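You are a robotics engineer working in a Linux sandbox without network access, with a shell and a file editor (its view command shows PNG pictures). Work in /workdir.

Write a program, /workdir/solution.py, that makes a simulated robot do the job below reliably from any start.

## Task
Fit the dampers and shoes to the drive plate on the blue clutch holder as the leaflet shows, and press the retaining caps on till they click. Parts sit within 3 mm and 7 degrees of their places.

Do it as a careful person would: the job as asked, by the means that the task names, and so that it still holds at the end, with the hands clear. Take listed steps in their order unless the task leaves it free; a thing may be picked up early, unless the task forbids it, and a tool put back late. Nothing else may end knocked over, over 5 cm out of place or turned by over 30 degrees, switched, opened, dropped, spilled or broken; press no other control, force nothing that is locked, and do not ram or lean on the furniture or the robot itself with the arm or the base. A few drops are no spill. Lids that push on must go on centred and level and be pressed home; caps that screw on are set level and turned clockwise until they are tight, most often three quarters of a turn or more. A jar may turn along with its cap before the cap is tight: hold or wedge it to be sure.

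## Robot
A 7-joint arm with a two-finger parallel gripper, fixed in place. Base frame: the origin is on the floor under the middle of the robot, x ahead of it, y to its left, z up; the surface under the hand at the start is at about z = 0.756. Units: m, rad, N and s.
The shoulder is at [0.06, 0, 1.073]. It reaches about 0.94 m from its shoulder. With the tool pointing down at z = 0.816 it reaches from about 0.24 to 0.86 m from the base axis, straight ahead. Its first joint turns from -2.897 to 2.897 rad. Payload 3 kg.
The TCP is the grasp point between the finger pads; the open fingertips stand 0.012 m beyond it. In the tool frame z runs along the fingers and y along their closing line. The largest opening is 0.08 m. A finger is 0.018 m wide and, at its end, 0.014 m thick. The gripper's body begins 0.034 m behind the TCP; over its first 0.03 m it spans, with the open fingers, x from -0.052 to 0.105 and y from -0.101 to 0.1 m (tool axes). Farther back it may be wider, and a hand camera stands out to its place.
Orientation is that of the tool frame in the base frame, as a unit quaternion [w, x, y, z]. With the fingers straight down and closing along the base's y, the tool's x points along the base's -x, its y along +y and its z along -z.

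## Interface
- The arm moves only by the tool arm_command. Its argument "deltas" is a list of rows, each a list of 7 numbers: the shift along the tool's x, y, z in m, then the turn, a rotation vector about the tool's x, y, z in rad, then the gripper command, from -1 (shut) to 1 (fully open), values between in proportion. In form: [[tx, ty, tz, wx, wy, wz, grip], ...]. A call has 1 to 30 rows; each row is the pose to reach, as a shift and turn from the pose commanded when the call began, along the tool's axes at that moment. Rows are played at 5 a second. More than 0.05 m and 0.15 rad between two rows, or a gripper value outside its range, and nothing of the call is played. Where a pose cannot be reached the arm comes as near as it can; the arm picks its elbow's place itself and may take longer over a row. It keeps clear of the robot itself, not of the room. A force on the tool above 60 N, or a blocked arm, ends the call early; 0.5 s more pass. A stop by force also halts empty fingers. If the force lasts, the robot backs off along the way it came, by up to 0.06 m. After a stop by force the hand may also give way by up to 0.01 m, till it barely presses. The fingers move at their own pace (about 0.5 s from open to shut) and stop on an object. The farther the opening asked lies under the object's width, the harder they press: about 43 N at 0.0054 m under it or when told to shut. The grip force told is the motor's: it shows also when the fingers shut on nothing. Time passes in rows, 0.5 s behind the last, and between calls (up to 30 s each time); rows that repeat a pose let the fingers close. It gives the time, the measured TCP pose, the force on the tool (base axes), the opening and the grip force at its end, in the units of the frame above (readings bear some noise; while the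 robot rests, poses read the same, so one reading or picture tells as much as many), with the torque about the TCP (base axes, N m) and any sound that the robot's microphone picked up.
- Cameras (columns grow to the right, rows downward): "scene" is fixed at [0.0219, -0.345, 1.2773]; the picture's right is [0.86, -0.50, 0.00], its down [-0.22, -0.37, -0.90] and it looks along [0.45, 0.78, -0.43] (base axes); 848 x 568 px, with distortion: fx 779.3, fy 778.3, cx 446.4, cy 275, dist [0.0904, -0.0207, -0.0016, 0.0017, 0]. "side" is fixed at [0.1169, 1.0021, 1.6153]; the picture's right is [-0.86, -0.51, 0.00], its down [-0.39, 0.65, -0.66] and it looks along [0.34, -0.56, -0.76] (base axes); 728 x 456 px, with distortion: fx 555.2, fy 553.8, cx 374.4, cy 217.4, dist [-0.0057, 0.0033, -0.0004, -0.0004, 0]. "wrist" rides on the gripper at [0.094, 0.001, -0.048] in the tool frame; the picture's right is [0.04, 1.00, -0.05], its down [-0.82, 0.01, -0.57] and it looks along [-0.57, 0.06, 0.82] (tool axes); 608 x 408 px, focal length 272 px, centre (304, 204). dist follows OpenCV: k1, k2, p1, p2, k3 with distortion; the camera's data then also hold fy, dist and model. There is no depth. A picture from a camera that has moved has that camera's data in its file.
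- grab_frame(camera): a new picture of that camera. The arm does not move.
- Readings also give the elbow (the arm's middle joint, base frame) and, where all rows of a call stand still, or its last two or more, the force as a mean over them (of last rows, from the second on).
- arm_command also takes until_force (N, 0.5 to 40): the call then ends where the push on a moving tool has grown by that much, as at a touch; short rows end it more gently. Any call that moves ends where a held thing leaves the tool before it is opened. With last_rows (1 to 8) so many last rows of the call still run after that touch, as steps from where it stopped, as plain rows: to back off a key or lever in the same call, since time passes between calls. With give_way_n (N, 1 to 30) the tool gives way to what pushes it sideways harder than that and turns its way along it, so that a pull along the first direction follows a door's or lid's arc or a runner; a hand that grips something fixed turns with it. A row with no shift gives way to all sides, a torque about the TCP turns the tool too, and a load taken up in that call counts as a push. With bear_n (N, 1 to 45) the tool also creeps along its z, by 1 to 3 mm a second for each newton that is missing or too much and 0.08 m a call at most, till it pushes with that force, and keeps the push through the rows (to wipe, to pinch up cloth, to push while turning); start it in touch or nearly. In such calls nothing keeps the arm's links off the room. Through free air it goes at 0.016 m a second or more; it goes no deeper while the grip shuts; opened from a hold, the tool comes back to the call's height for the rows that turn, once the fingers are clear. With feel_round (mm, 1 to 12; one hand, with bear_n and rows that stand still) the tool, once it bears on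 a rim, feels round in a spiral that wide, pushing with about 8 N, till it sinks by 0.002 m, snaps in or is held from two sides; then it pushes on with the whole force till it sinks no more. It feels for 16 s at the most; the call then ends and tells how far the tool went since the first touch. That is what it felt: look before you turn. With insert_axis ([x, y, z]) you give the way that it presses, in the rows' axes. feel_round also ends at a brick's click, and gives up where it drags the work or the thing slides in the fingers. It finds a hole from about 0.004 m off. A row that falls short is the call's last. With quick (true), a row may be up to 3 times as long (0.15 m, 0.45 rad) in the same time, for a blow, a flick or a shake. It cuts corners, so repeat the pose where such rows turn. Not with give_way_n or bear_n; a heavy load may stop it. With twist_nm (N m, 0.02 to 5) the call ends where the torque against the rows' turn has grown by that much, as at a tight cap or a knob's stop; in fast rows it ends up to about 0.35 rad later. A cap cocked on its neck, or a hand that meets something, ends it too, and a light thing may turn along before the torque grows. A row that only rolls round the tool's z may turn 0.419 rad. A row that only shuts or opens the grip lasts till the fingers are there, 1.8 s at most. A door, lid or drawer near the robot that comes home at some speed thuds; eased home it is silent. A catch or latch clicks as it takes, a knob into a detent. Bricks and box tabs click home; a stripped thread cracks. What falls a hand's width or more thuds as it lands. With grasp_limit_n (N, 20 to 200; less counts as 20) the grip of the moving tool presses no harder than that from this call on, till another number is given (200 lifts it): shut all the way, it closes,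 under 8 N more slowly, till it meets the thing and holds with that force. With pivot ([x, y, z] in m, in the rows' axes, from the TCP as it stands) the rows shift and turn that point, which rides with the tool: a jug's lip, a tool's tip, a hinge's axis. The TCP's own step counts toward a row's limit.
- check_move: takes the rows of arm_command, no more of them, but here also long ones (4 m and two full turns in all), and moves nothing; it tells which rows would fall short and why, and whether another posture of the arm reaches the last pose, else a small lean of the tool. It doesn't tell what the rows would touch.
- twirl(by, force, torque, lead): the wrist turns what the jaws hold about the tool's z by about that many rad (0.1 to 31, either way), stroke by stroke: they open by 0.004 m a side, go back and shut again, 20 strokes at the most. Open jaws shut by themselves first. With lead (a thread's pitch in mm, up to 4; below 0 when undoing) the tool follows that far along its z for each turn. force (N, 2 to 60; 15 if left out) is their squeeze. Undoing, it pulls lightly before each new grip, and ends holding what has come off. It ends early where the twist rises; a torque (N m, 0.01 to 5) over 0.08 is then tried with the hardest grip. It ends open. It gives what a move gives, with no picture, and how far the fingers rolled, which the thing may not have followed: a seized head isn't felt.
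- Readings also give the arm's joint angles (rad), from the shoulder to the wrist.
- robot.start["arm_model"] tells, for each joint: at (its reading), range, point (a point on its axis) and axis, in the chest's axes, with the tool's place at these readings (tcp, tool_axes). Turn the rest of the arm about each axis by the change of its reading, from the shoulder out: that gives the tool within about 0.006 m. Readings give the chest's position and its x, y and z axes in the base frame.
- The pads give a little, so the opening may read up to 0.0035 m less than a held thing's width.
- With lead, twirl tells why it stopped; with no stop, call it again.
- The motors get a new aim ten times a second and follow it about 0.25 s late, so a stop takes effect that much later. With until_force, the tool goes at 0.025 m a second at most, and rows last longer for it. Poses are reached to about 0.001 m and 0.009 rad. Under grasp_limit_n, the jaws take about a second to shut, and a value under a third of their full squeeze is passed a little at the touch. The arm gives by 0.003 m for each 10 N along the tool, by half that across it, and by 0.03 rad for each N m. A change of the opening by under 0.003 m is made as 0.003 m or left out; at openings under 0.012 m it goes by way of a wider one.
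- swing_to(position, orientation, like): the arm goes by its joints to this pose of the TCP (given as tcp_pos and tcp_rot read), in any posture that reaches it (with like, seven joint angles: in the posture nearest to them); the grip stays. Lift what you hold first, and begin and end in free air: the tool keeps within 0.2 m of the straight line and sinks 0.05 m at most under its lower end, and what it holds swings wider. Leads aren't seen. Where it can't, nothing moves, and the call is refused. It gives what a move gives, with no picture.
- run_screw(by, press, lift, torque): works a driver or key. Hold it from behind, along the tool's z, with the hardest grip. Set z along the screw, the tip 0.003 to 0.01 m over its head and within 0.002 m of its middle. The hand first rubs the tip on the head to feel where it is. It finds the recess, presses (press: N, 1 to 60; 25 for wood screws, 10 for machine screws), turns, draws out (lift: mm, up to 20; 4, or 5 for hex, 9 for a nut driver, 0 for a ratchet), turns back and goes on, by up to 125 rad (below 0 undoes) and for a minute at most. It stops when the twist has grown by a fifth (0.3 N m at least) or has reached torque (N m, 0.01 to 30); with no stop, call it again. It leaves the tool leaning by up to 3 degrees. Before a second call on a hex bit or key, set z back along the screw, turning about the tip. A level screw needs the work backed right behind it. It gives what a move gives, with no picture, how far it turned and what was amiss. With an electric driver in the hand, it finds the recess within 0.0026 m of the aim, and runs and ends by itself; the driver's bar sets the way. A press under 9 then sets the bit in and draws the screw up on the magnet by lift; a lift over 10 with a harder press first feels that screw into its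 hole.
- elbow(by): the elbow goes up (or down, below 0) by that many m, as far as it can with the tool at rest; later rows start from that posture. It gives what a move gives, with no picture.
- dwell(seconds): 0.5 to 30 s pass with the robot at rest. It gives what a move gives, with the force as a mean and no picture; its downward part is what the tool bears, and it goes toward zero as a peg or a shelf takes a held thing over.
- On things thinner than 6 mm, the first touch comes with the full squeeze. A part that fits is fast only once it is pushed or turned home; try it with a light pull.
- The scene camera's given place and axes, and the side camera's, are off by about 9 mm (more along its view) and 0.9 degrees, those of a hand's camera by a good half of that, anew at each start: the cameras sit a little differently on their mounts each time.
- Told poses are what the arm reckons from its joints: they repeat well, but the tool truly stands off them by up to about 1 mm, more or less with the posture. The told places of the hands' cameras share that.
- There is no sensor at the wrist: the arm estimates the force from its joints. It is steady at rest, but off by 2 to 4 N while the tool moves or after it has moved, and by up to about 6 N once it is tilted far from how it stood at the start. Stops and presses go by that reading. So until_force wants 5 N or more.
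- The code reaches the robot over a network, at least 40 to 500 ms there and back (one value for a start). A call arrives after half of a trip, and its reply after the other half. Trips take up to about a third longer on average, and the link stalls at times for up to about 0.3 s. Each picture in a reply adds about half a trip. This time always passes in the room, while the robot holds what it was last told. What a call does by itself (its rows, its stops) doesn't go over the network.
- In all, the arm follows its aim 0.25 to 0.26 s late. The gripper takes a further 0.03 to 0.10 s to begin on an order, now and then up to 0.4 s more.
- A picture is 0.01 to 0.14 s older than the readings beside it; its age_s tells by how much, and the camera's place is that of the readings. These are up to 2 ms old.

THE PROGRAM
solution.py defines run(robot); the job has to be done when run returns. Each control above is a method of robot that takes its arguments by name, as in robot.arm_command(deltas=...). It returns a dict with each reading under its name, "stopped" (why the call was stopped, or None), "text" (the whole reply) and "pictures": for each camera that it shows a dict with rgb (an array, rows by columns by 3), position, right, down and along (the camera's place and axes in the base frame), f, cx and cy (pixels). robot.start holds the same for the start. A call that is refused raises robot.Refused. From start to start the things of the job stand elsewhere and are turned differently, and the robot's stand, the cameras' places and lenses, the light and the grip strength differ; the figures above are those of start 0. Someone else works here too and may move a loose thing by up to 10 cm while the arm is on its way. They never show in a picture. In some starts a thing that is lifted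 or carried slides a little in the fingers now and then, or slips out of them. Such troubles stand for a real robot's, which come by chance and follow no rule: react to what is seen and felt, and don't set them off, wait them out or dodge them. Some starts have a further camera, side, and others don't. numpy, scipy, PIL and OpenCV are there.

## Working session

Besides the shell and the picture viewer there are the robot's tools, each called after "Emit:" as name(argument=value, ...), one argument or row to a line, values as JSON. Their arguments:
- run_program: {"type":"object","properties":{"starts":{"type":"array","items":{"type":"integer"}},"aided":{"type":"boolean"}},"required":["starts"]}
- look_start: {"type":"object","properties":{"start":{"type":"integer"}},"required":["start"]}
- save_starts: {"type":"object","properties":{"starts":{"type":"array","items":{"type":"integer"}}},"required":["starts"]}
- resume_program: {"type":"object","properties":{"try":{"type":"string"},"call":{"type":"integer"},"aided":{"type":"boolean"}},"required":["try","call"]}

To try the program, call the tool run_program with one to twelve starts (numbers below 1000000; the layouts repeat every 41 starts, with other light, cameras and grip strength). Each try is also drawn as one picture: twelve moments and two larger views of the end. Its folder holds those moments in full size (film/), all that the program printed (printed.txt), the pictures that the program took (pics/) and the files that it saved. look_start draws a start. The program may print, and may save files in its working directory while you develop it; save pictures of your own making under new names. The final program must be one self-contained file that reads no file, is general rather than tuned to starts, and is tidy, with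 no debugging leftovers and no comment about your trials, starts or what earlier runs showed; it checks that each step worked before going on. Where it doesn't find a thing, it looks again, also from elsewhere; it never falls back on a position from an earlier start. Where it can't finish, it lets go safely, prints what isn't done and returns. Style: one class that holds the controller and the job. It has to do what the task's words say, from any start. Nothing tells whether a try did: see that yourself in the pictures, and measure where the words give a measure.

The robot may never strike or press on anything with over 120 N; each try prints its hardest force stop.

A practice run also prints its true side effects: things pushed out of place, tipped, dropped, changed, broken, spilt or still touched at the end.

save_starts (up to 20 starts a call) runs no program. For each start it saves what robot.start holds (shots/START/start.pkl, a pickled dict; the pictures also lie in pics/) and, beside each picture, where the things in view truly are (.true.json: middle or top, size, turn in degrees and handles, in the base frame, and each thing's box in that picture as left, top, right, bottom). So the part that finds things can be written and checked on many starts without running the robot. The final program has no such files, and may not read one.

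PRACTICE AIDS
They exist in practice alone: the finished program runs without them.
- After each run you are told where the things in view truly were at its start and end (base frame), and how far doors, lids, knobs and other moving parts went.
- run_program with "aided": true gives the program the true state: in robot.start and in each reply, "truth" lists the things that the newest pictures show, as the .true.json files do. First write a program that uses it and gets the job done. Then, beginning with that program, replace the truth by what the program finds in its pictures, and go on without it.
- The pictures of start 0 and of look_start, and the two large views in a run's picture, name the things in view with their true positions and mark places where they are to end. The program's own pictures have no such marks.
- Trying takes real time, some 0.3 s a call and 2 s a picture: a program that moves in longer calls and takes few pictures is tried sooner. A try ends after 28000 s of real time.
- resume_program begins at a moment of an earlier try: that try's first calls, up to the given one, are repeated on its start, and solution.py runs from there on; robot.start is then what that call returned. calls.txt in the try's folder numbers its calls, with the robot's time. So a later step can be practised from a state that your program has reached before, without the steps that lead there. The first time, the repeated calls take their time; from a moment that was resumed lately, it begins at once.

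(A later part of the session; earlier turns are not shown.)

Emit:
run_program(
  starts=[9,19,20,21,22,28,29,32,35,40],
  aided=true,
)

```text
start 9: the program ran to its end; ended at 513 s after 257 calls; force stops 0; side effects: none; picture: runs/018_start9/film.png
truly, at the start (base frame, m): clutch holder middle [0.56, 0.509, 0.782], turned -159.0 degrees; rubber damper middle [0.54, 0.257, 0.767], turned 125.0 degrees; clutch shoe middle [0.353, 0.497, 0.769], turned 153.0 degrees; rubber damper middle [0.642, 0.334, 0.767], turned 17.0 degrees; clutch shoe middle [0.391, 0.623, 0.769], turned 122.0 degrees; rubber damper middle [0.632, 0.418, 0.757], turned -118.0 degrees; clutch shoe middle [0.486, 0.728, 0.758], turned -157.0 degrees; retaining cap middle [0.555, 0.347, 0.766], turned -124.0 degrees; retaining cap middle [0.671, 0.384, 0.757], turned 167.0 degrees; retaining cap middle [0.59, 0.255, 0.766], turned 162.0 degrees
truly, at the end (base frame, m): clutch holder middle [0.56, 0.509, 0.782], turned -159.0 degrees; rubber damper middle [0.54, 0.257, 0.767], turned 125.0 degrees; clutch shoe middle [0.353, 0.497, 0.769], turned 153.0 degrees; rubber damper middle [0.642, 0.334, 0.767], turned 17.0 degrees; clutch shoe middle [0.391, 0.623, 0.769], turned 122.0 degrees; rubber damper middle [0.632, 0.418, 0.757], turned -118.0 degrees; clutch shoe middle [0.486, 0.728, 0.758], turned -157.0 degrees; retaining cap middle [0.555, 0.347, 0.766], turned -124.0 degrees; retaining cap middle [0.632, 0.177, 0.758], turned 107.0 degrees; retaining cap middle [0.59, 0.255, 0.766], turned 162.0 degrees; damper board middle [0.579, 0.318, 0.756], turned -27.0 degrees; rag middle [0.909, 0.271, 0.77], its own corners [[0.899, 0.278, 0.761],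 [0.94, 0.273, 0.752], [1.034, 0.372, 0.753], [0.812, 0.303, 0.757]], 45% lying open; broken clip middle [0.661, 0.532, 0.753], turned 73.0 degrees; hand file middle [0.855, 0.545, 0.756], turned -21.0 degrees

start 19: the program ran to its end; ended at 179 s after 93 calls; force stops 0; side effects: cl damper0 is still touched; picture: runs/018_start19/film.png
truly, at the start (base frame, m): clutch holder middle [0.293, 0.469, 0.796], turned 176.0 degrees; rubber damper middle [0.478, 0.294, 0.771], turned 43.0 degrees; clutch shoe middle [0.124, 0.623, 0.782], turned -97.0 degrees; rubber damper middle [0.434, 0.356, 0.78], turned -1.0 degrees; clutch shoe middle [0.206, 0.653, 0.782], turned 17.0 degrees; rubber damper middle [0.314, 0.326, 0.771], turned 47.0 degrees; clutch shoe middle [0.348, 0.639, 0.772], turned 27.0 degrees; retaining cap middle [0.418, 0.283, 0.779], turned 30.0 degrees; retaining cap middle [0.509, 0.312, 0.77], turned -48.0 degrees; retaining cap middle [0.454, 0.422, 0.779], turned -91.0 degrees
truly, at the end (base frame, m): clutch holder middle [0.293, 0.469, 0.796], turned 176.0 degrees; rubber damper middle [0.528, 0.201, 0.808], turned 128.0 degrees; clutch shoe middle [0.124, 0.623, 0.782], turned -97.0 degrees; rubber damper middle [0.434, 0.356, 0.78], turned -1.0 degrees; clutch shoe middle [0.206, 0.653, 0.782], turned 17.0 degrees; rubber damper middle [0.314, 0.326, 0.771], turned 47.0 degrees; clutch shoe middle [0.348, 0.639, 0.772], turned 27.0 degrees; retaining cap middle [0.417, 0.284, 0.779], turned 30.0 degrees; retaining cap middle [0.509, 0.312, 0.77], turned -48.0 degrees; retaining cap middle [0.454, 0.422, 0.779], turned -91.0 degrees; damper board middle [0.444, 0.353, 0.769], turned -46.0 degrees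; rag middle [0.753, 0.314, 0.783], its own corners [[0.742, 0.32, 0.774], [0.783, 0.319, 0.765], [0.869, 0.426, 0.766], [0.653, 0.338, 0.77]], 45% lying open; broken clip middle [0.471, 0.551, 0.766], turned -50.0 degrees; hand file middle [0.677, 0.578, 0.769], turned -16.0 degrees

start 20: the program ran to its end; ended at 146 s after 88 calls; force stops 0; side effects: cl cap0 is still touched; picture: runs/018_start20/film.png
truly, at the start (base frame, m): clutch holder middle [0.33, 0.495, 0.783], turned -131.0 degrees; rubber damper middle [0.424, 0.37, 0.768], turned -51.0 degrees; clutch shoe middle [0.064, 0.548, 0.769], turned 167.0 degrees; rubber damper middle [0.487, 0.428, 0.758], turned -72.0 degrees; clutch shoe middle [0.163, 0.521, 0.769], turned -116.0 degrees; rubber damper middle [0.356, 0.356, 0.768], turned -115.0 degrees; clutch shoe middle [0.15, 0.712, 0.769], turned 43.0 degrees; retaining cap middle [0.393, 0.407, 0.767], turned -72.0 degrees; retaining cap middle [0.336, 0.385, 0.767], turned -93.0 degrees; retaining cap middle [0.326, 0.321, 0.759], turned -42.0 degrees; damper board middle [0.403, 0.378, 0.757], turned -45.0 degrees; shoe board middle [0.154, 0.612, 0.757], turned -40.0 degrees; broken clip middle [0.429, 0.598, 0.753], turned 173.0 degrees
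truly, at the end (base frame, m): clutch holder middle [0.33, 0.495, 0.783], turned -131.0 degrees; rubber damper middle [0.424, 0.37, 0.768], turned -51.0 degrees; clutch shoe middle [0.064, 0.548, 0.769], turned 167.0 degrees; rubber damper middle [0.487, 0.428, 0.758], turned -72.0 degrees; clutch shoe middle [0.163, 0.521, 0.769], turned -116.0 degrees; rubber damper middle [0.356, 0.356, 0.768], turned -115.0 degrees; clutch shoe middle [0.15, 0.712, 0.769], turned 43.0 degrees; retaining cap middle [0.393, 0.407, 0.804], turned -72.0 degrees; retaining cap middle [0.336, 0.385, 0.767], turned -93.0 degrees; retaining cap middle [0.274, 0.33, 0.759], turned 163.0 degrees; damper board middle [0.403, 0.378, 0.757], turned -45.0 degrees; broken clip middle [0.429, 0.598, 0.753], turned 173.0 degrees; hand file middle [0.596, 0.653, 0.756], turned -3.0 degrees; shoe board middle [0.154, 0.612, 0.757], turned -40.0 degrees; rag middle [0.733, 0.41, 0.77], its own corners [[0.721, 0.413, 0.761], [0.761, 0.422, 0.752], [0.82, 0.545, 0.753], [0.63, 0.41, 0.757]], 45% lying open; steel tray middle [0.563, 0.727, 0.773], turned -34.0 degrees

start 21: the program ran to its end; ended at 267 s after 155 calls; force stops 0; side effects: cl cap1 is still touched; picture: runs/018_start21/film.png
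truly, at the start (base frame, m): clutch holder middle [0.457, 0.5, 0.798], turned -92.0 degrees; rubber damper middle [0.526, 0.399, 0.771], turned 31.0 degrees; clutch shoe middle [0.215, 0.556, 0.781], turned -160.0 degrees; rubber damper middle [0.394, 0.378, 0.771], turned 37.0 degrees; clutch shoe middle [0.142, 0.638, 0.779], turned -137.0 degrees; rubber damper middle [0.504, 0.287, 0.771], turned 162.0 degrees; clutch shoe middle [0.313, 0.732, 0.783], turned 141.0 degrees; retaining cap middle [0.442, 0.328, 0.781], turned -163.0 degrees; retaining cap middle [0.363, 0.303, 0.77], turned 73.0 degrees; retaining cap middle [0.49, 0.315, 0.781], turned 96.0 degrees; damper board middle [0.461, 0.341, 0.77], turned -56.0 degrees; broken clip middle [0.546, 0.548, 0.766], turned -56.0 degrees; rag middle [0.774, 0.289, 0.783], its own corners [[0.763, 0.295, 0.774], [0.804, 0.291, 0.765], [0.897, 0.391, 0.766], [0.676, 0.319, 0.77]], 45% lying open
truly, at the end (base frame, m): clutch holder middle [0.457, 0.5, 0.798], turned -92.0 degrees; rubber damper middle [0.526, 0.399, 0.771], turned 31.0 degrees; clutch shoe middle [0.215, 0.556, 0.781], turned -160.0 degrees; rubber damper middle [0.394, 0.378, 0.771], turned 37.0 degrees; clutch shoe middle [0.142, 0.638, 0.779], turned -137.0 degrees; rubber damper middle [0.504, 0.287, 0.771], turned 162.0 degrees; clutch shoe middle [0.313, 0.732, 0.783], turned 141.0 degrees; retaining cap middle [0.442, 0.328, 0.781], turned -163.0 degrees; retaining cap middle [0.528, 0.191, 0.807], turned 103.0 degrees; retaining cap middle [0.49, 0.315, 0.781], turned 96.0 degrees; damper board middle [0.461, 0.341, 0.77], turned -56.0 degrees; rag middle [0.774, 0.289, 0.783], its own corners [[0.763, 0.295, 0.774], [0.804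, 0.291, 0.765], [0.897, 0.391, 0.766], [0.676, 0.319, 0.77]], 45% lying open; broken clip middle [0.546, 0.548, 0.766], turned -56.0 degrees; hand file middle [0.716, 0.563, 0.769], turned -21.0 degrees

start 22: the program ran to its end; ended at 486 s after 221 calls; force stops 0; side effects: none; picture: runs/018_start22/film.png
truly, at the start (base frame, m): clutch holder middle [0.415, 0.579, 0.784], turned -14.0 degrees; rubber damper middle [0.528, 0.551, 0.768], turned 156.0 degrees; clutch shoe middle [0.185, 0.693, 0.768], turned -175.0 degrees; rubber damper middle [0.434, 0.436, 0.758], turned -83.0 degrees; clutch shoe middle [0.301, 0.678, 0.759], turned -94.0 degrees; rubber damper middle [0.53, 0.429, 0.768], turned 10.0 degrees; clutch shoe middle [0.247, 0.819, 0.768], turned 22.0 degrees; retaining cap middle [0.484, 0.466, 0.767], turned -102.0 degrees; retaining cap middle [0.479, 0.526, 0.759], turned -130.0 degrees; retaining cap middle [0.566, 0.535, 0.767], turned -178.0 degrees; shoe board middle [0.205, 0.714, 0.756], turned -44.0 degrees; damper board middle [0.545, 0.509, 0.756], turned -22.0 degrees
truly, at the end (base frame, m): clutch holder middle [0.466, 0.656, 0.784], turned -20.0 degrees; rubber damper middle [0.528, 0.551, 0.768], turned 156.0 degrees; clutch shoe middle [0.185, 0.693, 0.768], turned -175.0 degrees; rubber damper middle [0.434, 0.436, 0.758], turned -83.0 degrees; clutch shoe middle [0.301, 0.678, 0.759], turned -94.0 degrees; rubber damper middle [0.53, 0.429, 0.768], turned 10.0 degrees; clutch shoe middle [0.247, 0.819, 0.768], turned 22.0 degrees; retaining cap middle [0.484, 0.466, 0.767], turned -102.0 degrees; retaining cap middle [0.623, 0.407, 0.759], turned 127.0 degrees; retaining cap middle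 [0.566, 0.535, 0.767], turned -178.0 degrees; damper board middle [0.545, 0.509, 0.756], turned -22.0 degrees; rag middle [0.817, 0.527, 0.77], its own corners [[0.805, 0.53, 0.761], [0.845, 0.538, 0.752], [0.903, 0.662, 0.753], [0.714, 0.526, 0.757]], 45% lying open; broken clip middle [0.563, 0.658, 0.753], turned 9.0 degrees; hand file middle [0.679, 0.767, 0.756], turned -3.0 degrees; steel tray middle [0.644, 0.842, 0.774], turned -34.0 degrees

start 28: the program ran to its end; ended at 194 s after 86 calls; force stops 0; side effects: cl shoe2 is still touched; picture: runs/018_start28/film.png
truly, at the start (base frame, m): clutch holder middle [0.684, 0.178, 0.791], turned -33.0 degrees; rubber damper middle [0.69, -0.029, 0.774], turned 165.0 degrees; clutch shoe middle [0.606, 0.486, 0.773], turned -98.0 degrees; rubber damper middle [0.582, 0.022, 0.774], turned 130.0 degrees; clutch shoe middle [0.731, 0.401, 0.774], turned 131.0 degrees; rubber damper middle [0.634, 0.036, 0.774], turned 122.0 degrees; clutch shoe middle [0.823, 0.463, 0.774], turned -100.0 degrees; retaining cap middle [0.754, -0.03, 0.763], turned 112.0 degrees; retaining cap middle [0.599, -0.009, 0.773], turned -102.0 degrees; retaining cap middle [0.594, 0.05, 0.773], turned -174.0 degrees
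truly, at the end (base frame, m): clutch holder middle [0.684, 0.178, 0.791], turned -33.0 degrees; rubber damper middle [0.69, -0.029, 0.774], turned 165.0 degrees; clutch shoe middle [0.606, 0.486, 0.773], turned -98.0 degrees; rubber damper middle [0.582, 0.022, 0.774], turned 130.0 degrees; clutch shoe middle [0.731, 0.401, 0.774], turned 131.0 degrees; rubber damper middle [0.634, 0.036, 0.774], turned 122.0 degrees; clutch shoe middle [0.655, -0.115, 0.802], turned 57.0 degrees; retaining cap middle [0.754, -0.03, 0.763], turned 112.0 degrees; retaining cap middle [0.599, -0.009, 0.773], turned -102.0 degrees; retaining cap middle [0.594, 0.05, 0.773], turned -174.0 degrees; damper board middle [0.665, 0.017, 0.762], turned -108.0 degrees; rag middle [0.884, -0.198, 0.775], its own corners [[0.88, -0.186, 0.767], [0.909, -0.214, 0.757], [1.044, -0.194, 0.758], [0.826, -0.113, 0.762]], 45% lying open; broken clip middle [0.843, 0.095, 0.758], turned -141.0 degrees; hand file middle [1.009, 0.054, 0.761], turned -59.0 degrees

start 29: the program ran to its end; ended at 168 s after 90 calls; force stops 0; side effects: cl damper2 is still touched; picture: runs/018_start29/film.png
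truly, at the start (base frame, m): clutch holder middle [0.648, 0.209, 0.801], turned 72.0 degrees; rubber damper middle [0.471, 0.082, 0.785], turned -111.0 degrees; clutch shoe middle [0.517, 0.405, 0.786], turned -27.0 degrees; rubber damper middle [0.496, 0.116, 0.774], turned -112.0 degrees; clutch shoe middle [0.616, 0.351, 0.786], turned -147.0 degrees; rubber damper middle [0.652, 0.001, 0.774], turned -99.0 degrees; clutch shoe middle [0.703, 0.429, 0.784], turned 51.0 degrees; retaining cap middle [0.578, 0.001, 0.784], turned -146.0 degrees; retaining cap middle [0.615, -0.027, 0.773], turned -43.0 degrees; retaining cap middle [0.56, 0.072, 0.784], turned -114.0 degrees; damper board middle [0.553, 0.046, 0.773], turned -79.0 degrees; rag middle [0.782, -0.191, 0.786], its own corners [[0.777, -0.18, 0.777], [0.807, -0.208, 0.768], [0.942, -0.188, 0.769], [0.724, -0.106, 0.773]], 45% lying open; broken clip middle [0.74, 0.136, 0.769], turned -95.0 degrees
truly, at the end (base frame, m): clutch holder middle [0.648, 0.209, 0.801], turned 72.0 degrees; rubber damper middle [0.471, 0.082, 0.785], turned -111.0 degrees; clutch shoe middle [0.517, 0.405, 0.786], turned -27.0 degrees; rubber damper middle [0.496, 0.116, 0.774], turned -112.0 degrees; clutch shoe middle [0.616, 0.351, 0.786], turned -147.0 degrees; rubber damper middle [0.543, -0.143, 0.811], turned -49.0 degrees; clutch shoe middle [0.703, 0.429, 0.784], turned 51.0 degrees; retaining cap middle [0.578, 0.001, 0.784], turned -146.0 degrees; retaining cap middle [0.561, -0.048, 0.773], turned -44.0 degrees; retaining cap middle [0.56, 0.072, 0.784], turned -114.0 degrees; damper board middle [0.553, 0.046, 0.773], turned -79.0 degrees; rag middle [0.782, -0.191, 0.786], its own corners [[0.777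, -0.18, 0.777], [0.807, -0.208, 0.768], [0.942, -0.188, 0.769], [0.724, -0.106, 0.773]], 45% lying open; broken clip middle [0.74, 0.136, 0.769], turned -95.0 degrees; hand file middle [0.904, 0.053, 0.772], turned -59.0 degrees

start 32: the program ran to its end; ended at 426 s after 251 calls; force stops 0; side effects: none; picture: runs/018_start32/film.png
truly, at the start (base frame, m): clutch holder middle [0.524, 0.473, 0.801], turned 37.0 degrees; rubber damper middle [0.648, 0.294, 0.783], turned -40.0 degrees; clutch shoe middle [0.384, 0.479, 0.784], turned 49.0 degrees; rubber damper middle [0.585, 0.224, 0.783], turned -18.0 degrees; clutch shoe middle [0.324, 0.557, 0.784], turned -36.0 degrees; rubber damper middle [0.594, 0.366, 0.773], turned 168.0 degrees; clutch shoe middle [0.5, 0.637, 0.784], turned -116.0 degrees; retaining cap middle [0.677, 0.37, 0.772], turned -27.0 degrees; retaining cap middle [0.519, 0.304, 0.782], turned 120.0 degrees; retaining cap middle [0.588, 0.303, 0.782], turned -172.0 degrees; damper board middle [0.591, 0.27, 0.771], turned -71.0 degrees
truly, at the end (base frame, m): clutch holder middle [0.524, 0.473, 0.801], turned 37.0 degrees; rubber damper middle [0.648, 0.294, 0.783], turned -40.0 degrees; clutch shoe middle [0.384, 0.479, 0.784], turned 49.0 degrees; rubber damper middle [0.585, 0.224, 0.783], turned -18.0 degrees; clutch shoe middle [0.324, 0.557, 0.784], turned -36.0 degrees; rubber damper middle [0.594, 0.366, 0.773], turned 168.0 degrees; clutch shoe middle [0.5, 0.637, 0.784], turned -116.0 degrees; retaining cap middle [0.634, 0.142, 0.774], turned -102.0 degrees; retaining cap middle [0.519, 0.304, 0.782], turned 120.0 degrees; retaining cap middle [0.588, 0.303, 0.782], turned -172.0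 degrees; damper board middle [0.591, 0.27, 0.771], turned -71.0 degrees; rag middle [0.91, 0.224, 0.784], its own corners [[0.9, 0.231, 0.776], [0.941, 0.224, 0.767], [1.041, 0.317, 0.767], [0.815, 0.262, 0.772]], 45% lying open; broken clip middle [0.7, 0.474, 0.768], turned -71.0 degrees; hand file middle [0.873, 0.498, 0.771], turned -25.0 degrees

start 35: the program ran to its end; ended at 183 s after 93 calls; force stops 0; side effects: cl damper1 is still touched; picture: runs/018_start35/film.png
truly, at the start (base frame, m): clutch holder middle [0.312, 0.553, 0.791], turned -129.0 degrees; rubber damper middle [0.528, 0.448, 0.774], turned 169.0 degrees; clutch shoe middle [0.147, 0.551, 0.776], turned -45.0 degrees; rubber damper middle [0.44, 0.54, 0.764], turned 53.0 degrees; clutch shoe middle [0.231, 0.626, 0.776], turned 131.0 degrees; rubber damper middle [0.525, 0.419, 0.774], turned -41.0 degrees; clutch shoe middle [0.169, 0.762, 0.776], turned -63.0 degrees; retaining cap middle [0.411, 0.455, 0.773], turned 65.0 degrees; retaining cap middle [0.498, 0.444, 0.773], turned -140.0 degrees; retaining cap middle [0.465, 0.406, 0.773], turned -142.0 degrees; shoe board middle [0.177, 0.646, 0.763], turned -29.0 degrees
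truly, at the end (base frame, m): clutch holder middle [0.312, 0.553, 0.791], turned -129.0 degrees; rubber damper middle [0.528, 0.448, 0.774], turned 169.0 degrees; clutch shoe middle [0.147, 0.551, 0.776], turned -45.0 degrees; rubber damper middle [0.544, 0.342, 0.801], turned -42.0 degrees; clutch shoe middle [0.231, 0.626, 0.776], turned 131.0 degrees; rubber damper middle [0.525, 0.419, 0.774], turned -41.0 degrees; clutch shoe middle [0.169, 0.762, 0.776], turned -63.0 degrees; retaining cap middle [0.411, 0.455, 0.773], turned 65.0 degrees; retaining cap middle [0.498, 0.444, 0.773], turned -140.0 degrees; retaining cap middle [0.465, 0.406, 0.773], turned -142.0 degrees; damper board middle [0.471, 0.441, 0.762], turned -34.0 degrees; rag middle [0.758, 0.489, 0.776], its own corners [[0.746, 0.492, 0.767], [0.786, 0.501, 0.758], [0.842, 0.626, 0.759], [0.656, 0.487, 0.763]], 45% lying open; broken clip middle [0.46, 0.661, 0.759], turned -37.0 degrees; hand file middle [0.615, 0.73, 0.762], turned -2.0 degrees

start 40: the program ran to its end; ended at 157 s after 88 calls; force stops 0; side effects: cl damper2 on the floor; cl damper1 is still touched; picture: runs/018_start40/film.png
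truly, at the start (base frame, m): clutch holder middle [0.535, 0.429, 0.785], turned 129.0 degrees; rubber damper middle [0.566, 0.212, 0.771], turned 100.0 degrees; clutch shoe middle [0.494, 0.593, 0.771], turned 114.0 degrees; rubber damper middle [0.565, 0.341, 0.761], turned -50.0 degrees; clutch shoe middle [0.45, 0.511, 0.771], turned 94.0 degrees; rubber damper middle [0.558, 0.172, 0.761], turned 12.0 degrees; clutch shoe middle [0.459, 0.684, 0.771], turned -172.0 degrees; retaining cap middle [0.528, 0.157, 0.76], turned 84.0 degrees; retaining cap middle [0.632, 0.316, 0.77], turned -105.0 degrees; retaining cap middle [0.637, 0.285, 0.77], turned 95.0 degrees
truly, at the end (base frame, m): clutch holder middle [0.535, 0.429, 0.785], turned 129.0 degrees; rubber damper middle [0.566, 0.212, 0.771], turned 100.0 degrees; clutch shoe middle [0.494, 0.593, 0.771], turned 114.0 degrees; rubber damper middle [0.565, 0.341, 0.798], turned -51.0 degrees; clutch shoe middle [0.45, 0.511, 0.771], turned 94.0 degrees; rubber damper middle [0.394, 0.078, 0.003], turned 150.0 degrees; clutch shoe middle [0.459, 0.684, 0.771], turned -172.0 degrees; retaining cap middle [0.528, 0.157, 0.76], turned 83.0 degrees; retaining cap middle [0.632, 0.316, 0.77], turned -105.0 degrees; retaining cap middle [0.637, 0.285, 0.77], turned 95.0 degrees; damper board middle [0.589, 0.25, 0.76], turned -78.0 degrees; broken clip middle [0.678, 0.399, 0.757], turned -41.0 degrees; shoe board middle [0.424, 0.568, 0.759], turned -52.0 degrees; hand file middle [0.834, 0.468, 0.759], turned -24.0 degrees; steel tray middle [0.83, 0.546, 0.776], turned -55.0 degrees; snap ring middle [0.813, 0.573, 0.794], turned -11.0 degrees
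```

```bash
cd /workdir; for s in 9 19 20 21 22 28 29 32 35 40; do echo "== $s"; grep -v " list \|chk every\| map\|hover\|released 0" runs/018_start$s/notes.txt | sed 's/array//; s/ \+/ /g; s/\[ /[/g' | cut -c1-130; done
```

```text
== 9
71 holder 0.74 0.95
71 TARGET {'name': 'retaining cap', 'centre': [0.671, 0.384, 0.757], 'size': [0.014, 0.014, 0.01], 'yaw': 167.0, 'tilt': 180, 'foo
107 examine cap 0.77 [0.672 0.384 0.757] 180.00 T[-0.8 0.4 0.4] 180 #20
121 examine cap 0.78 [0.672 0.384 0.757] 180.00 T[-0.7 0.4 0.2] 180 #22
121 grasp 3.83 3.83 [57.9 -29. 0. ] False
136 grip 13.10 14.22 [0.3 -0.6 -0.1]
139 inhand [(([4., 0., 11.]), 180)] [4.6 0.3 10.1] 13.10
139 set down 0.51 0.51 [0.641 0.176 0.767] [-25.3 49.8 0. ]
168 examine cap 0.56 [0.634 0.179 0.759] 58.07 T[-1. 1.7 -1. ] 90 #26
184 examine cap 0.59 [0.633 0.18 0.759] 90.69 T[-0.4 0.9 -0.6] 90 #28
184 grasp 3.33 3.33 [-26.6 50. 0. ] False
200 grip 13.10 14.22 [-0.2 0.4 0.4]
204 inhand [(([-5., 0., 9.]), 90)] [-5.8 -0.4 7.7] 13.10
204 set down 0.01 0.01 [0.633 0.179 0.769] [-0. 49.8 0. ]
226 examine cap 0.61 [0.631 0.179 0.758] 91.54 T[0.1 -0. -0.4] 90 #32
242 examine cap 0.63 [0.631 0.179 0.758] 88.94 T[0.2 -0. -0.4] 90 #34
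242 grasp 3.26 3.26 [-0.1 50. -0. ] False
260 grip 13.10 14.22 [-0.1 0.1 -0.6]
264 inhand [(([-5., 1., 8.]), 90)] [-4.8 -0.2 7.2] 13.10
264 set down 0.01 0.01 [0.633 0.179 0.768] [-0. 49.8 0. ]
286 examine cap 0.61 [0.632 0.178 0.759] 91.61 T[-0.3 0.1 -0.6] 90 #38
301 examine cap 0.63 [0.632 0.178 0.759] 90.17 T[-0. 0.2 -0.9] 90 #40
301 grasp 3.26 3.26 [-0.1 50. 0. ] False
319 grip 12.90 14.22 [0. -0.1 -0.6]
323 inhand [(([-5., 0., 8.]), 90)] [-4.9 0.1 7.2] 12.90
323 set down 0.01 0.01 [0.633 0.179 0.768] [0. 49.8 0. ]
345 examine cap 0.61 [0.632 0.177 0.759] 91.34 T[-0.3 0.1 -0.7] 90 #44
360 examine cap 0.63 [0.632 0.177 0.759] 88.93 T[0. 0.1 -0.8] 90 #46
360 grasp 3.26 3.26 [0.7 50. -0. ] False
378 grip 13.10 14.22 [-0.6 -0.1 0.2]
382 inhand [(([-6., 1., 8.]), 90)] [-5.9 -0. 7.2] 13.10
382 set down 0.01 0.01 [0.632 0.179 0.769] [-0. 49.8 0. ]
404 examine cap 0.59 [0.632 0.177 0.758] 90.57 T[-0.4 -0.2 -0.1] 90 #50
419 examine cap 0.62 [0.632 0.177 0.758] 88.93 T[-0.1 -0.1 -0.5] 90 #52
419 grasp 3.26 3.26 [0.3 50. 0. ] False
437 grip 13.10 14.22 [-0.4 -0.4 -0.2]
441 inhand [(([-6., 1., 7.]), 90)] [-5.4 0.2 7.1] 13.10
441 set down 0.01 0.01 [0.633 0.179 0.769] [0. 49.8 0. ]
463 examine cap 0.59 [0.632 0.179 0.758] 91.47 T[-0.8 0.5 -0.3] 90 #56
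478 examine cap 0.61 [0.632 0.178 0.759] 88.43 T[-0.5 0.6 -0.6] 90 #58
478 grasp 3.26 3.26 [-0.6 50. -0. ] False
496 grip 13.10 14.22 [-0.3 -0. -0.3]
499 inhand [(([-5., 0., 7.]), 90)] [-5.2 -0.1 7.1] 13.10
499 set down 0.01 0.01 [0.633 0.179 0.769] [-0. 49.8 0. ]
== 19
73 holder 0.76 0.98
73 TARGET {'name': 'rubber damper', 'centre': [0.478, 0.294, 0.771], 'size': [0.013, 0.013, 0.013], 'yaw': 43.0, 'tilt': 90, 'foot
106 examine damper 0.68 [0.478 0.294 0.77 ] 92.92 T[-0.4 0.2 1. ] 90 #20
121 examine damper 0.71 [0.478 0.294 0.77 ] 88.98 T[-0.2 0.2 0.7] 90 #22
121 grasp 7.78 7.78 [-80.6 0. 0. ] False
133 grip 9.60 12.55 [0.8 0.1 0.1]
136 inhand [(([6., 0., 7.]), 91)] [6. -0.6 8.2] 9.60
136 set down 0.20 0.20 [0.532 0.203 0.78 ] [-0.1 49.8 -0. ]
164 examine damper 0.89 [0.528 0.201 0.77 ] 0.00 T[0.3 0.5 0.6] 180 #26
164 grasp 0.00 0.00 [-0.8 0. 0. ] True
174 grip 8.80 12.55 [0.3 0.1 0.2]
178 inhand [(([-0., -0., 7.]), 180)] [0.4 -0. 8.3] 8.80
178 READY 
== 20
60 holder 0.74 0.99
60 TARGET {'name': 'retaining cap', 'centre': [0.326, 0.321, 0.759], 'size': [0.015, 0.015, 0.011], 'yaw': -42.0, 'tilt': 90, 'foo
89 examine cap 0.07 [0.32 0.33 0.755] 0.00 T[35.6 26.3 12.6] 0 #20
134 examine cap 0.82 [0.393 0.407 0.767] 0.00 T[0.2 0.1 -0.4] 0 #32
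134 grasp 0.02 0.02 [9.3 0. 0. ] True
142 grip 13.40 14.85 [0.2 0.4 0.3]
145 inhand [(([-0., -0., 9.]), 0)] [0.4 -0. 9.3] 13.40
145 READY 
== 21
54 holder 0.75 1.05
54 TARGET {'name': 'retaining cap', 'centre': [0.363, 0.303, 0.77], 'size': [0.016, 0.016, 0.012], 'yaw': 73.0, 'tilt': 180, 'foot
84 examine cap 0.83 [0.363 0.303 0.77 ] 180.00 T[0.3 0.1 -0.4] 180 #20
95 examine cap 0.84 [0.363 0.303 0.77 ] 180.00 T[0.2 -0.1 -0.1] 180 #22
95 grasp 4.17 4.17 [134.7 50. 0. ] False
111 grip 14.80 15.74 [-0.2 0.1 0. ]
114 inhand [(([-6., 0., 8.]), 180)] [-6.1 0.2 8.8] 14.80
114 set down 2.32 2.32 [0.479 0.205 0.781] [0. -22.9 0. ]
141 examine cap 0.84 [0.487 0.212 0.773] 113.55 T[0.3 0.3 0.2] 114 #26
155 examine cap 0.81 [0.487 0.212 0.773] 113.07 T[0.4 0.3 0.1] 114 #28
155 grasp 3.38 3.38 [-6.2 -15. 0. ] False
169 grip 15.10 15.74 [-0.3 -0.2 0.1]
172 inhand [(([-1., 0., 7.]), 113)] [-0.4 0.1 7.3] 15.10
172 set down 2.01 2.01 [0.484 0.208 0.781] [0. -22.9 0. ]
190 examine cap 0.79 [0.484 0.209 0.772] 89.71 T[0.6 -0.1 0.9] 90 #32
204 examine cap 0.76 [0.484 0.209 0.772] 90.75 T[0.7 -0.1 0.8] 90 #34
 chk would fall short: row 20 (row 20: joint 5 at its end (1 is at the shoulder); short by 0.013 m and 0.0 rad; no clear posture r
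 chk would fall short: row 20 (row 20: joint 5 at its end (1 is at the shoulder); short by 0.013 m and 0.0 rad; no clear posture r
204 grasp 4.89 4.89 [178.8 -23. 0. ] False
226 grip 14.80 15.74 [0.327 -0.117 0.775]
229 inhand [(([2., 0., 9.]), 90)] [0.9 -0.3 9.3] 14.80
229 set down 0.09 0.09 [0.534 0.193 0.78 ] [-0. 49.8 0. ]
256 examine cap 0.84 [0.528 0.191 0.771] 0.00 T[-0.4 0.1 -0.6] 0 #38
256 grasp 0.00 0.00 [0.3 0. 0. ] True
263 grip 14.80 15.74 [-0.4 0.4 -0.3]
266 inhand [(([-0., -0., 9.]), 0)] [-0.3 -0.5 8.4] 14.80
266 READY 
== 22
74 holder 0.72 1.02
74 TARGET {'name': 'retaining cap', 'centre': [0.479, 0.526, 0.759], 'size': [0.015, 0.015, 0.011], 'yaw': -130.0, 'tilt': 113, 'f
109 examine cap 0.58 [0.479 0.527 0.758] 92.95 T[-0.2 -1.3 0.8] 113 #20
127 examine cap 0.60 [0.479 0.527 0.76 ] 112.40 T[0.4 -1.2 -0.9] 113 #22
127 SETBACK there is no room or reach for the hand
144 examine cap 0.57 [0.479 0.527 0.76 ] 111.79 T[0.4 -1.1 -1.2] 113 #24
161 examine cap 0.60 [0.479 0.527 0.76 ] 112.47 T[0.3 -1.1 -1.1] 113 #26
161 SETBACK there is no room or reach for the hand
178 examine cap 0.56 [0.479 0.526 0.761] 62.77 T[0.1 -0. -1.8] 113 #28
195 examine cap 0.56 [0.479 0.527 0.76 ] 112.29 T[0.4 -1.3 -1. ] 113 #30
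195 grasp 13.75 20.88 [102.7 0. 0. ] False
217 grip 14.00 15.34 [0.7 -0.1 1.4]
221 inhand [(([6., 0., 8.]), 113)] [4.9 0.2 7.5] 14.00
221 set down 0.39 0.39 [0.625 0.41 0.77 ] [0. -28.6 0. ]
250 examine cap 0.71 [0.622 0.409 0.76 ] 86.97 T[0.7 -1.4 -0.6] 90 #34
267 examine cap 0.71 [0.622 0.409 0.759] 91.81 T[0.7 -1.3 -0.4] 90 #36
267 grasp 3.12 3.12 [-1.4 -23. 0. ] False
285 grip 14.00 15.34 [-0.1 -0.5 0.2]
288 inhand [(([2., -0., 9.]), 90)] [0.7 0.4 8.9] 14.00
288 set down 0.01 0.01 [0.622 0.407 0.77 ] [0. -28.6 0. ]
312 examine cap 0.72 [0.624 0.408 0.76 ] 87.14 T[0.2 -1.5 -0.7] 90 #40
328 examine cap 0.71 [0.624 0.407 0.76 ] 91.57 T[0.2 -1.4 -0.7] 90 #42
328 grasp 3.15 3.15 [-0.3 -29. -0. ] False
346 grip 14.00 15.34 [-0.7 0.1 0.1]
350 inhand [(([4., -1., 9.]), 90)] [2.2 -0.5 8.8] 14.00
350 set down 0.01 0.02 [0.622 0.409 0.77 ] [-0. -28.6 0. ]
373 examine cap 0.71 [0.622 0.409 0.759] 87.44 T[-0.4 -0.7 -0.4] 90 #46
389 examine cap 0.72 [0.622 0.409 0.759] 90.91 T[-0.2 -0.6 -0.4] 90 #48
389 grasp 3.16 3.16 [-3.1 -29. 0. ] False
407 grip 14.20 15.34 [0.678 0.243 0.866]
411 inhand [(([5., -0., 9.]), 90)] [3.6 0.2 8.9] 14.20
411 set down 0.01 0.01 [0.624 0.409 0.771] [0. -28.6 0. ]
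434 examine cap 0.73 [0.623 0.409 0.759] 87.77 T[0. -0.6 -0.4] 90 #52
450 examine cap 0.71 [0.623 0.408 0.76 ] 91.29 T[0.3 -0.4 -0.7] 90 #54
450 grasp 3.16 3.16 [-1.5 -29. -0. ] False
468 grip 14.20 15.34 [-0.1 -0.2 0.2]
472 inhand [(([4., -0., 9.]), 90)] [2.5 0.2 8.7] 14.20
472 set down 0.01 0.01 [0.623 0.408 0.77 ] [0. -28.6 0. ]
== 28
79 holder 0.80 1.08
79 TARGET {'name': 'clutch shoe', 'centre': [0.823, 0.463, 0.774], 'size': [0.062, 0.071, 0.016], 'yaw': -100.0, 'tilt': 0, 'foot_
117 examine shoe 0.79 [0.825 0.46 0.774] 0.25 T[0.5 0.2 -0.4] 0 #20
117 grasp 4.03 4.03 [165.6 29.9 0.3] False
135 grip 29.40 29.30 [0.7 0.1 0.3]
139 inhand [(([6., -11., 18.]), 0)] [8. -6.9 18.8] 29.40
139 set down 1.16 1.17 [0.671 -0.108 0.778] [-0.6 29.9 -0. ]
172 examine shoe 0.87 [0.654 -0.111 0.765] 0.13 T[0. -0.2 0.3] 0 #24
172 grasp 0.00 0.00 [198.9 -0.1 -0. ] True
189 grip 29.10 29.30 [-0.3 0.1 0.3]
192 inhand [(([0., 9., 14.]), 0)] [0.3 5.4 13.9] 29.10
192 READY 
== 29
64 holder 0.72 1.04
64 TARGET {'name': 'rubber damper', 'centre': [0.652, 0.001, 0.774], 'size': [0.014, 0.014, 0.014], 'yaw': -99.0, 'tilt': 90, 'foo
96 examine damper 0.72 [0.651 0.001 0.773] 88.18 T[0.5 0.3 0.6] 90 #20
111 examine damper 0.76 [0.651 0.001 0.774] 90.81 T[0.7 0.3 0.5] 90 #22
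111 grasp 7.32 7.44 [-10.4 0. 0. ] False
126 grip 11.20 13.28 [-0.2 -0.3 0.1]
129 inhand [(([5., 1., 7.]), 90)] [5.3 0.4 7.9] 11.20
129 set down 0.37 0.40 [0.547 -0.145 0.782] [0. 49.8 -0. ]
145 released 1.00
154 examine damper 0.89 [0.543 -0.144 0.774] 0.00 #26
154 grasp 0.00 0.00 [1.5 0. 0. ] True
164 grip 11.40 13.28 [-0.5 -0.6 0. ]
167 inhand [(([-1., 1., 7.]), 180)] [-0.4 0.7 7.8] 11.40
167 READY 
== 32
55 holder 0.78 1.08
55 TARGET {'name': 'retaining cap', 'centre': [0.677, 0.37, 0.772], 'size': [0.016, 0.016, 0.012], 'yaw': -27.0, 'tilt': 180, 'foo
84 examine cap 0.81 [0.677 0.371 0.773] 180.00 T[-0. -1.1 -0.7] 180 #20
96 examine cap 0.83 [0.677 0.371 0.773] 180.00 T[0.1 -1.1 -0.8] 180 #22
96 grasp 3.76 3.76 [-31.1 -29. 0. ] False
106 grip 15.10 16.20 [0. 0.2 0.2]
109 inhand [(([5., -2., 10.]), 180)] [4.5 -0.2 9.6] 15.10
109 set down 0.51 0.52 [0.644 0.162 0.783] [-25.4 49.8 0. ]
132 examine cap 0.63 [0.636 0.16 0.775] 91.21 T[-0.6 -0.3 -0.6] 90 #26
147 examine cap 0.66 [0.635 0.16 0.775] 90.62 T[-0.4 -0.4 -0.8] 90 #28
147 grasp 3.33 3.33 [-24.4 50. 0. ] False
161 grip 15.10 16.20 [0.2 0.3 0.4]
164 inhand [(([-5., -1., 8.]), 90)] [-4.9 -0.4 7.3] 15.10
164 set down 0.12 0.12 [0.637 0.143 0.785] [-25.7 49.8 0. ]
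182 examine cap 0.63 [0.635 0.144 0.775] 90.57 T[-0.8 -1. -0.6] 90 #32
196 examine cap 0.66 [0.635 0.144 0.775] 90.33 T[-0.7 -1. -0.7] 90 #34
196 grasp 3.33 3.33 [-25.8 50. 0. ] False
211 grip 15.10 16.20 [0.8 -0. 0.5]
214 inhand [(([-6., 0., 8.]), 90)] [-4.5 -0.1 7.7] 15.10
214 set down 0.09 0.09 [0.637 0.143 0.785] [-25.7 49.8 0. ]
232 examine cap 0.63 [0.634 0.143 0.775] 91.05 T[-0. -0.2 -1. ] 90 #38
246 examine cap 0.65 [0.634 0.143 0.775] 90.77 T[-0.2 -0.2 -0.7] 90 #40
246 grasp 3.33 3.33 [-25.7 50. 0. ] False
261 grip 15.10 16.20 [0.3 0.3 0.6]
264 inhand [(([-5., -0., 8.]), 90)] [-5. -0.3 7.4] 15.10
264 set down 0.09 0.09 [0.637 0.143 0.785] [-25.7 49.8 0. ]
282 examine cap 0.62 [0.634 0.143 0.774] 90.52 T[-0.2 -0.4 -0.5] 90 #44
296 examine cap 0.67 [0.634 0.143 0.775] 91.12 T[-0.1 -0.4 -0.7] 90 #46
296 grasp 3.33 3.33 [-25.4 50. -0. ] False
311 grip 15.10 16.20 [-0.4 0.1 -0.3]
314 inhand [(([-6., -1., 7.]), 90)] [-4.7 -0. 6.4] 15.10
314 set down 0.09 0.09 [0.636 0.143 0.784] [-25.7 49.8 0. ]
318 touch [0.6 -0.4 16.4] [2.1 -0.8 -3.7]
332 examine cap 0.61 [0.635 0.143 0.775] 90.90 T[-0.7 -0.9 -1.3] 90 #50
346 examine cap 0.65 [0.635 0.143 0.775] 90.90 T[-0.8 -1. -1. ] 90 #52
346 grasp 3.33 3.33 [-25.4 50. 0. ] False
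361 grip 15.10 16.20 [-0.4 -0.5 -0.2]
364 inhand [(([-6., 0., 7.]), 90)] [-4.7 0.5 6.5] 15.10
364 set down 0.10 0.10 [0.636 0.142 0.784] [-25.7 49.8 0. ]
383 examine cap 0.61 [0.635 0.142 0.775] 90.99 T[-0.6 -0.4 -0.9] 90 #56
397 examine cap 0.67 [0.634 0.142 0.775] 90.89 T[-0.5 -0.4 -0.9] 90 #58
397 grasp 3.33 3.33 [-26.2 50. 0. ] False
411 grip 15.10 16.20 [0.7 0.1 -0. ]
414 inhand [(([-5., -0., 8.]), 90)] [-4.2 -0.3 7.4] 15.10
414 set down 0.10 0.10 [0.637 0.143 0.784] [-25.7 49.8 0. ]
== 35
69 holder 0.75 1.06
69 TARGET {'name': 'rubber damper', 'centre': [0.44, 0.54, 0.764], 'size': [0.014, 0.014, 0.014], 'yaw': 53.0, 'tilt': 90, 'foot_t
102 examine damper 0.78 [0.439 0.54 0.765] 90.27 T[1.3 -0.5 -0.5] 90 #20
117 examine damper 0.78 [0.439 0.541 0.764] 89.57 T[1.2 -0.6 -0.4] 90 #22
117 grasp 4.49 4.58 [88.6 -23. 0. ] False
136 grip 11.80 13.56 [-0.2 -0.4 0.1]
140 inhand [(([3., -0., 8.]), 90)] [2.2 -0.4 9.3] 11.40
140 set down 0.62 0.62 [0.549 0.341 0.773] [-50.9 49.8 0. ]
169 examine damper 0.91 [0.544 0.342 0.764] 0.00 T[0.3 -1. -0. ] 180 #26
169 grasp 0.01 0.01 [2.2 0. 0. ] True
179 grip 11.80 13.56 [-0. 0.8 -0.3]
182 inhand [(([0., -0., 7.]), 180)] [0.5 -0.7 7.3] 11.80
182 READY 
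== 40
62 holder 0.75 0.96
62 TARGET {'name': 'rubber damper', 'centre': [0.558, 0.172, 0.761], 'size': [0.012, 0.012, 0.012], 'yaw': 12.0, 'tilt': 90, 'foot
93 examine damper 0.08 [0.563 0.165 0.761] 0.00 T[-35.4 -7.9 -1.5] 0 #20
145 examine damper 0.89 [0.565 0.341 0.761] 0.00 T[0.2 -0.4 0. ] 0 #32
145 grasp 0.15 0.15 [55.9 0. 0. ] True
153 grip 9.20 12.26 [0.3 -0.6 -0.2]
156 inhand [(([-0., 0., 8.]), 0)] [-0.6 0.3 8. ] 9.20
156 READY 
```

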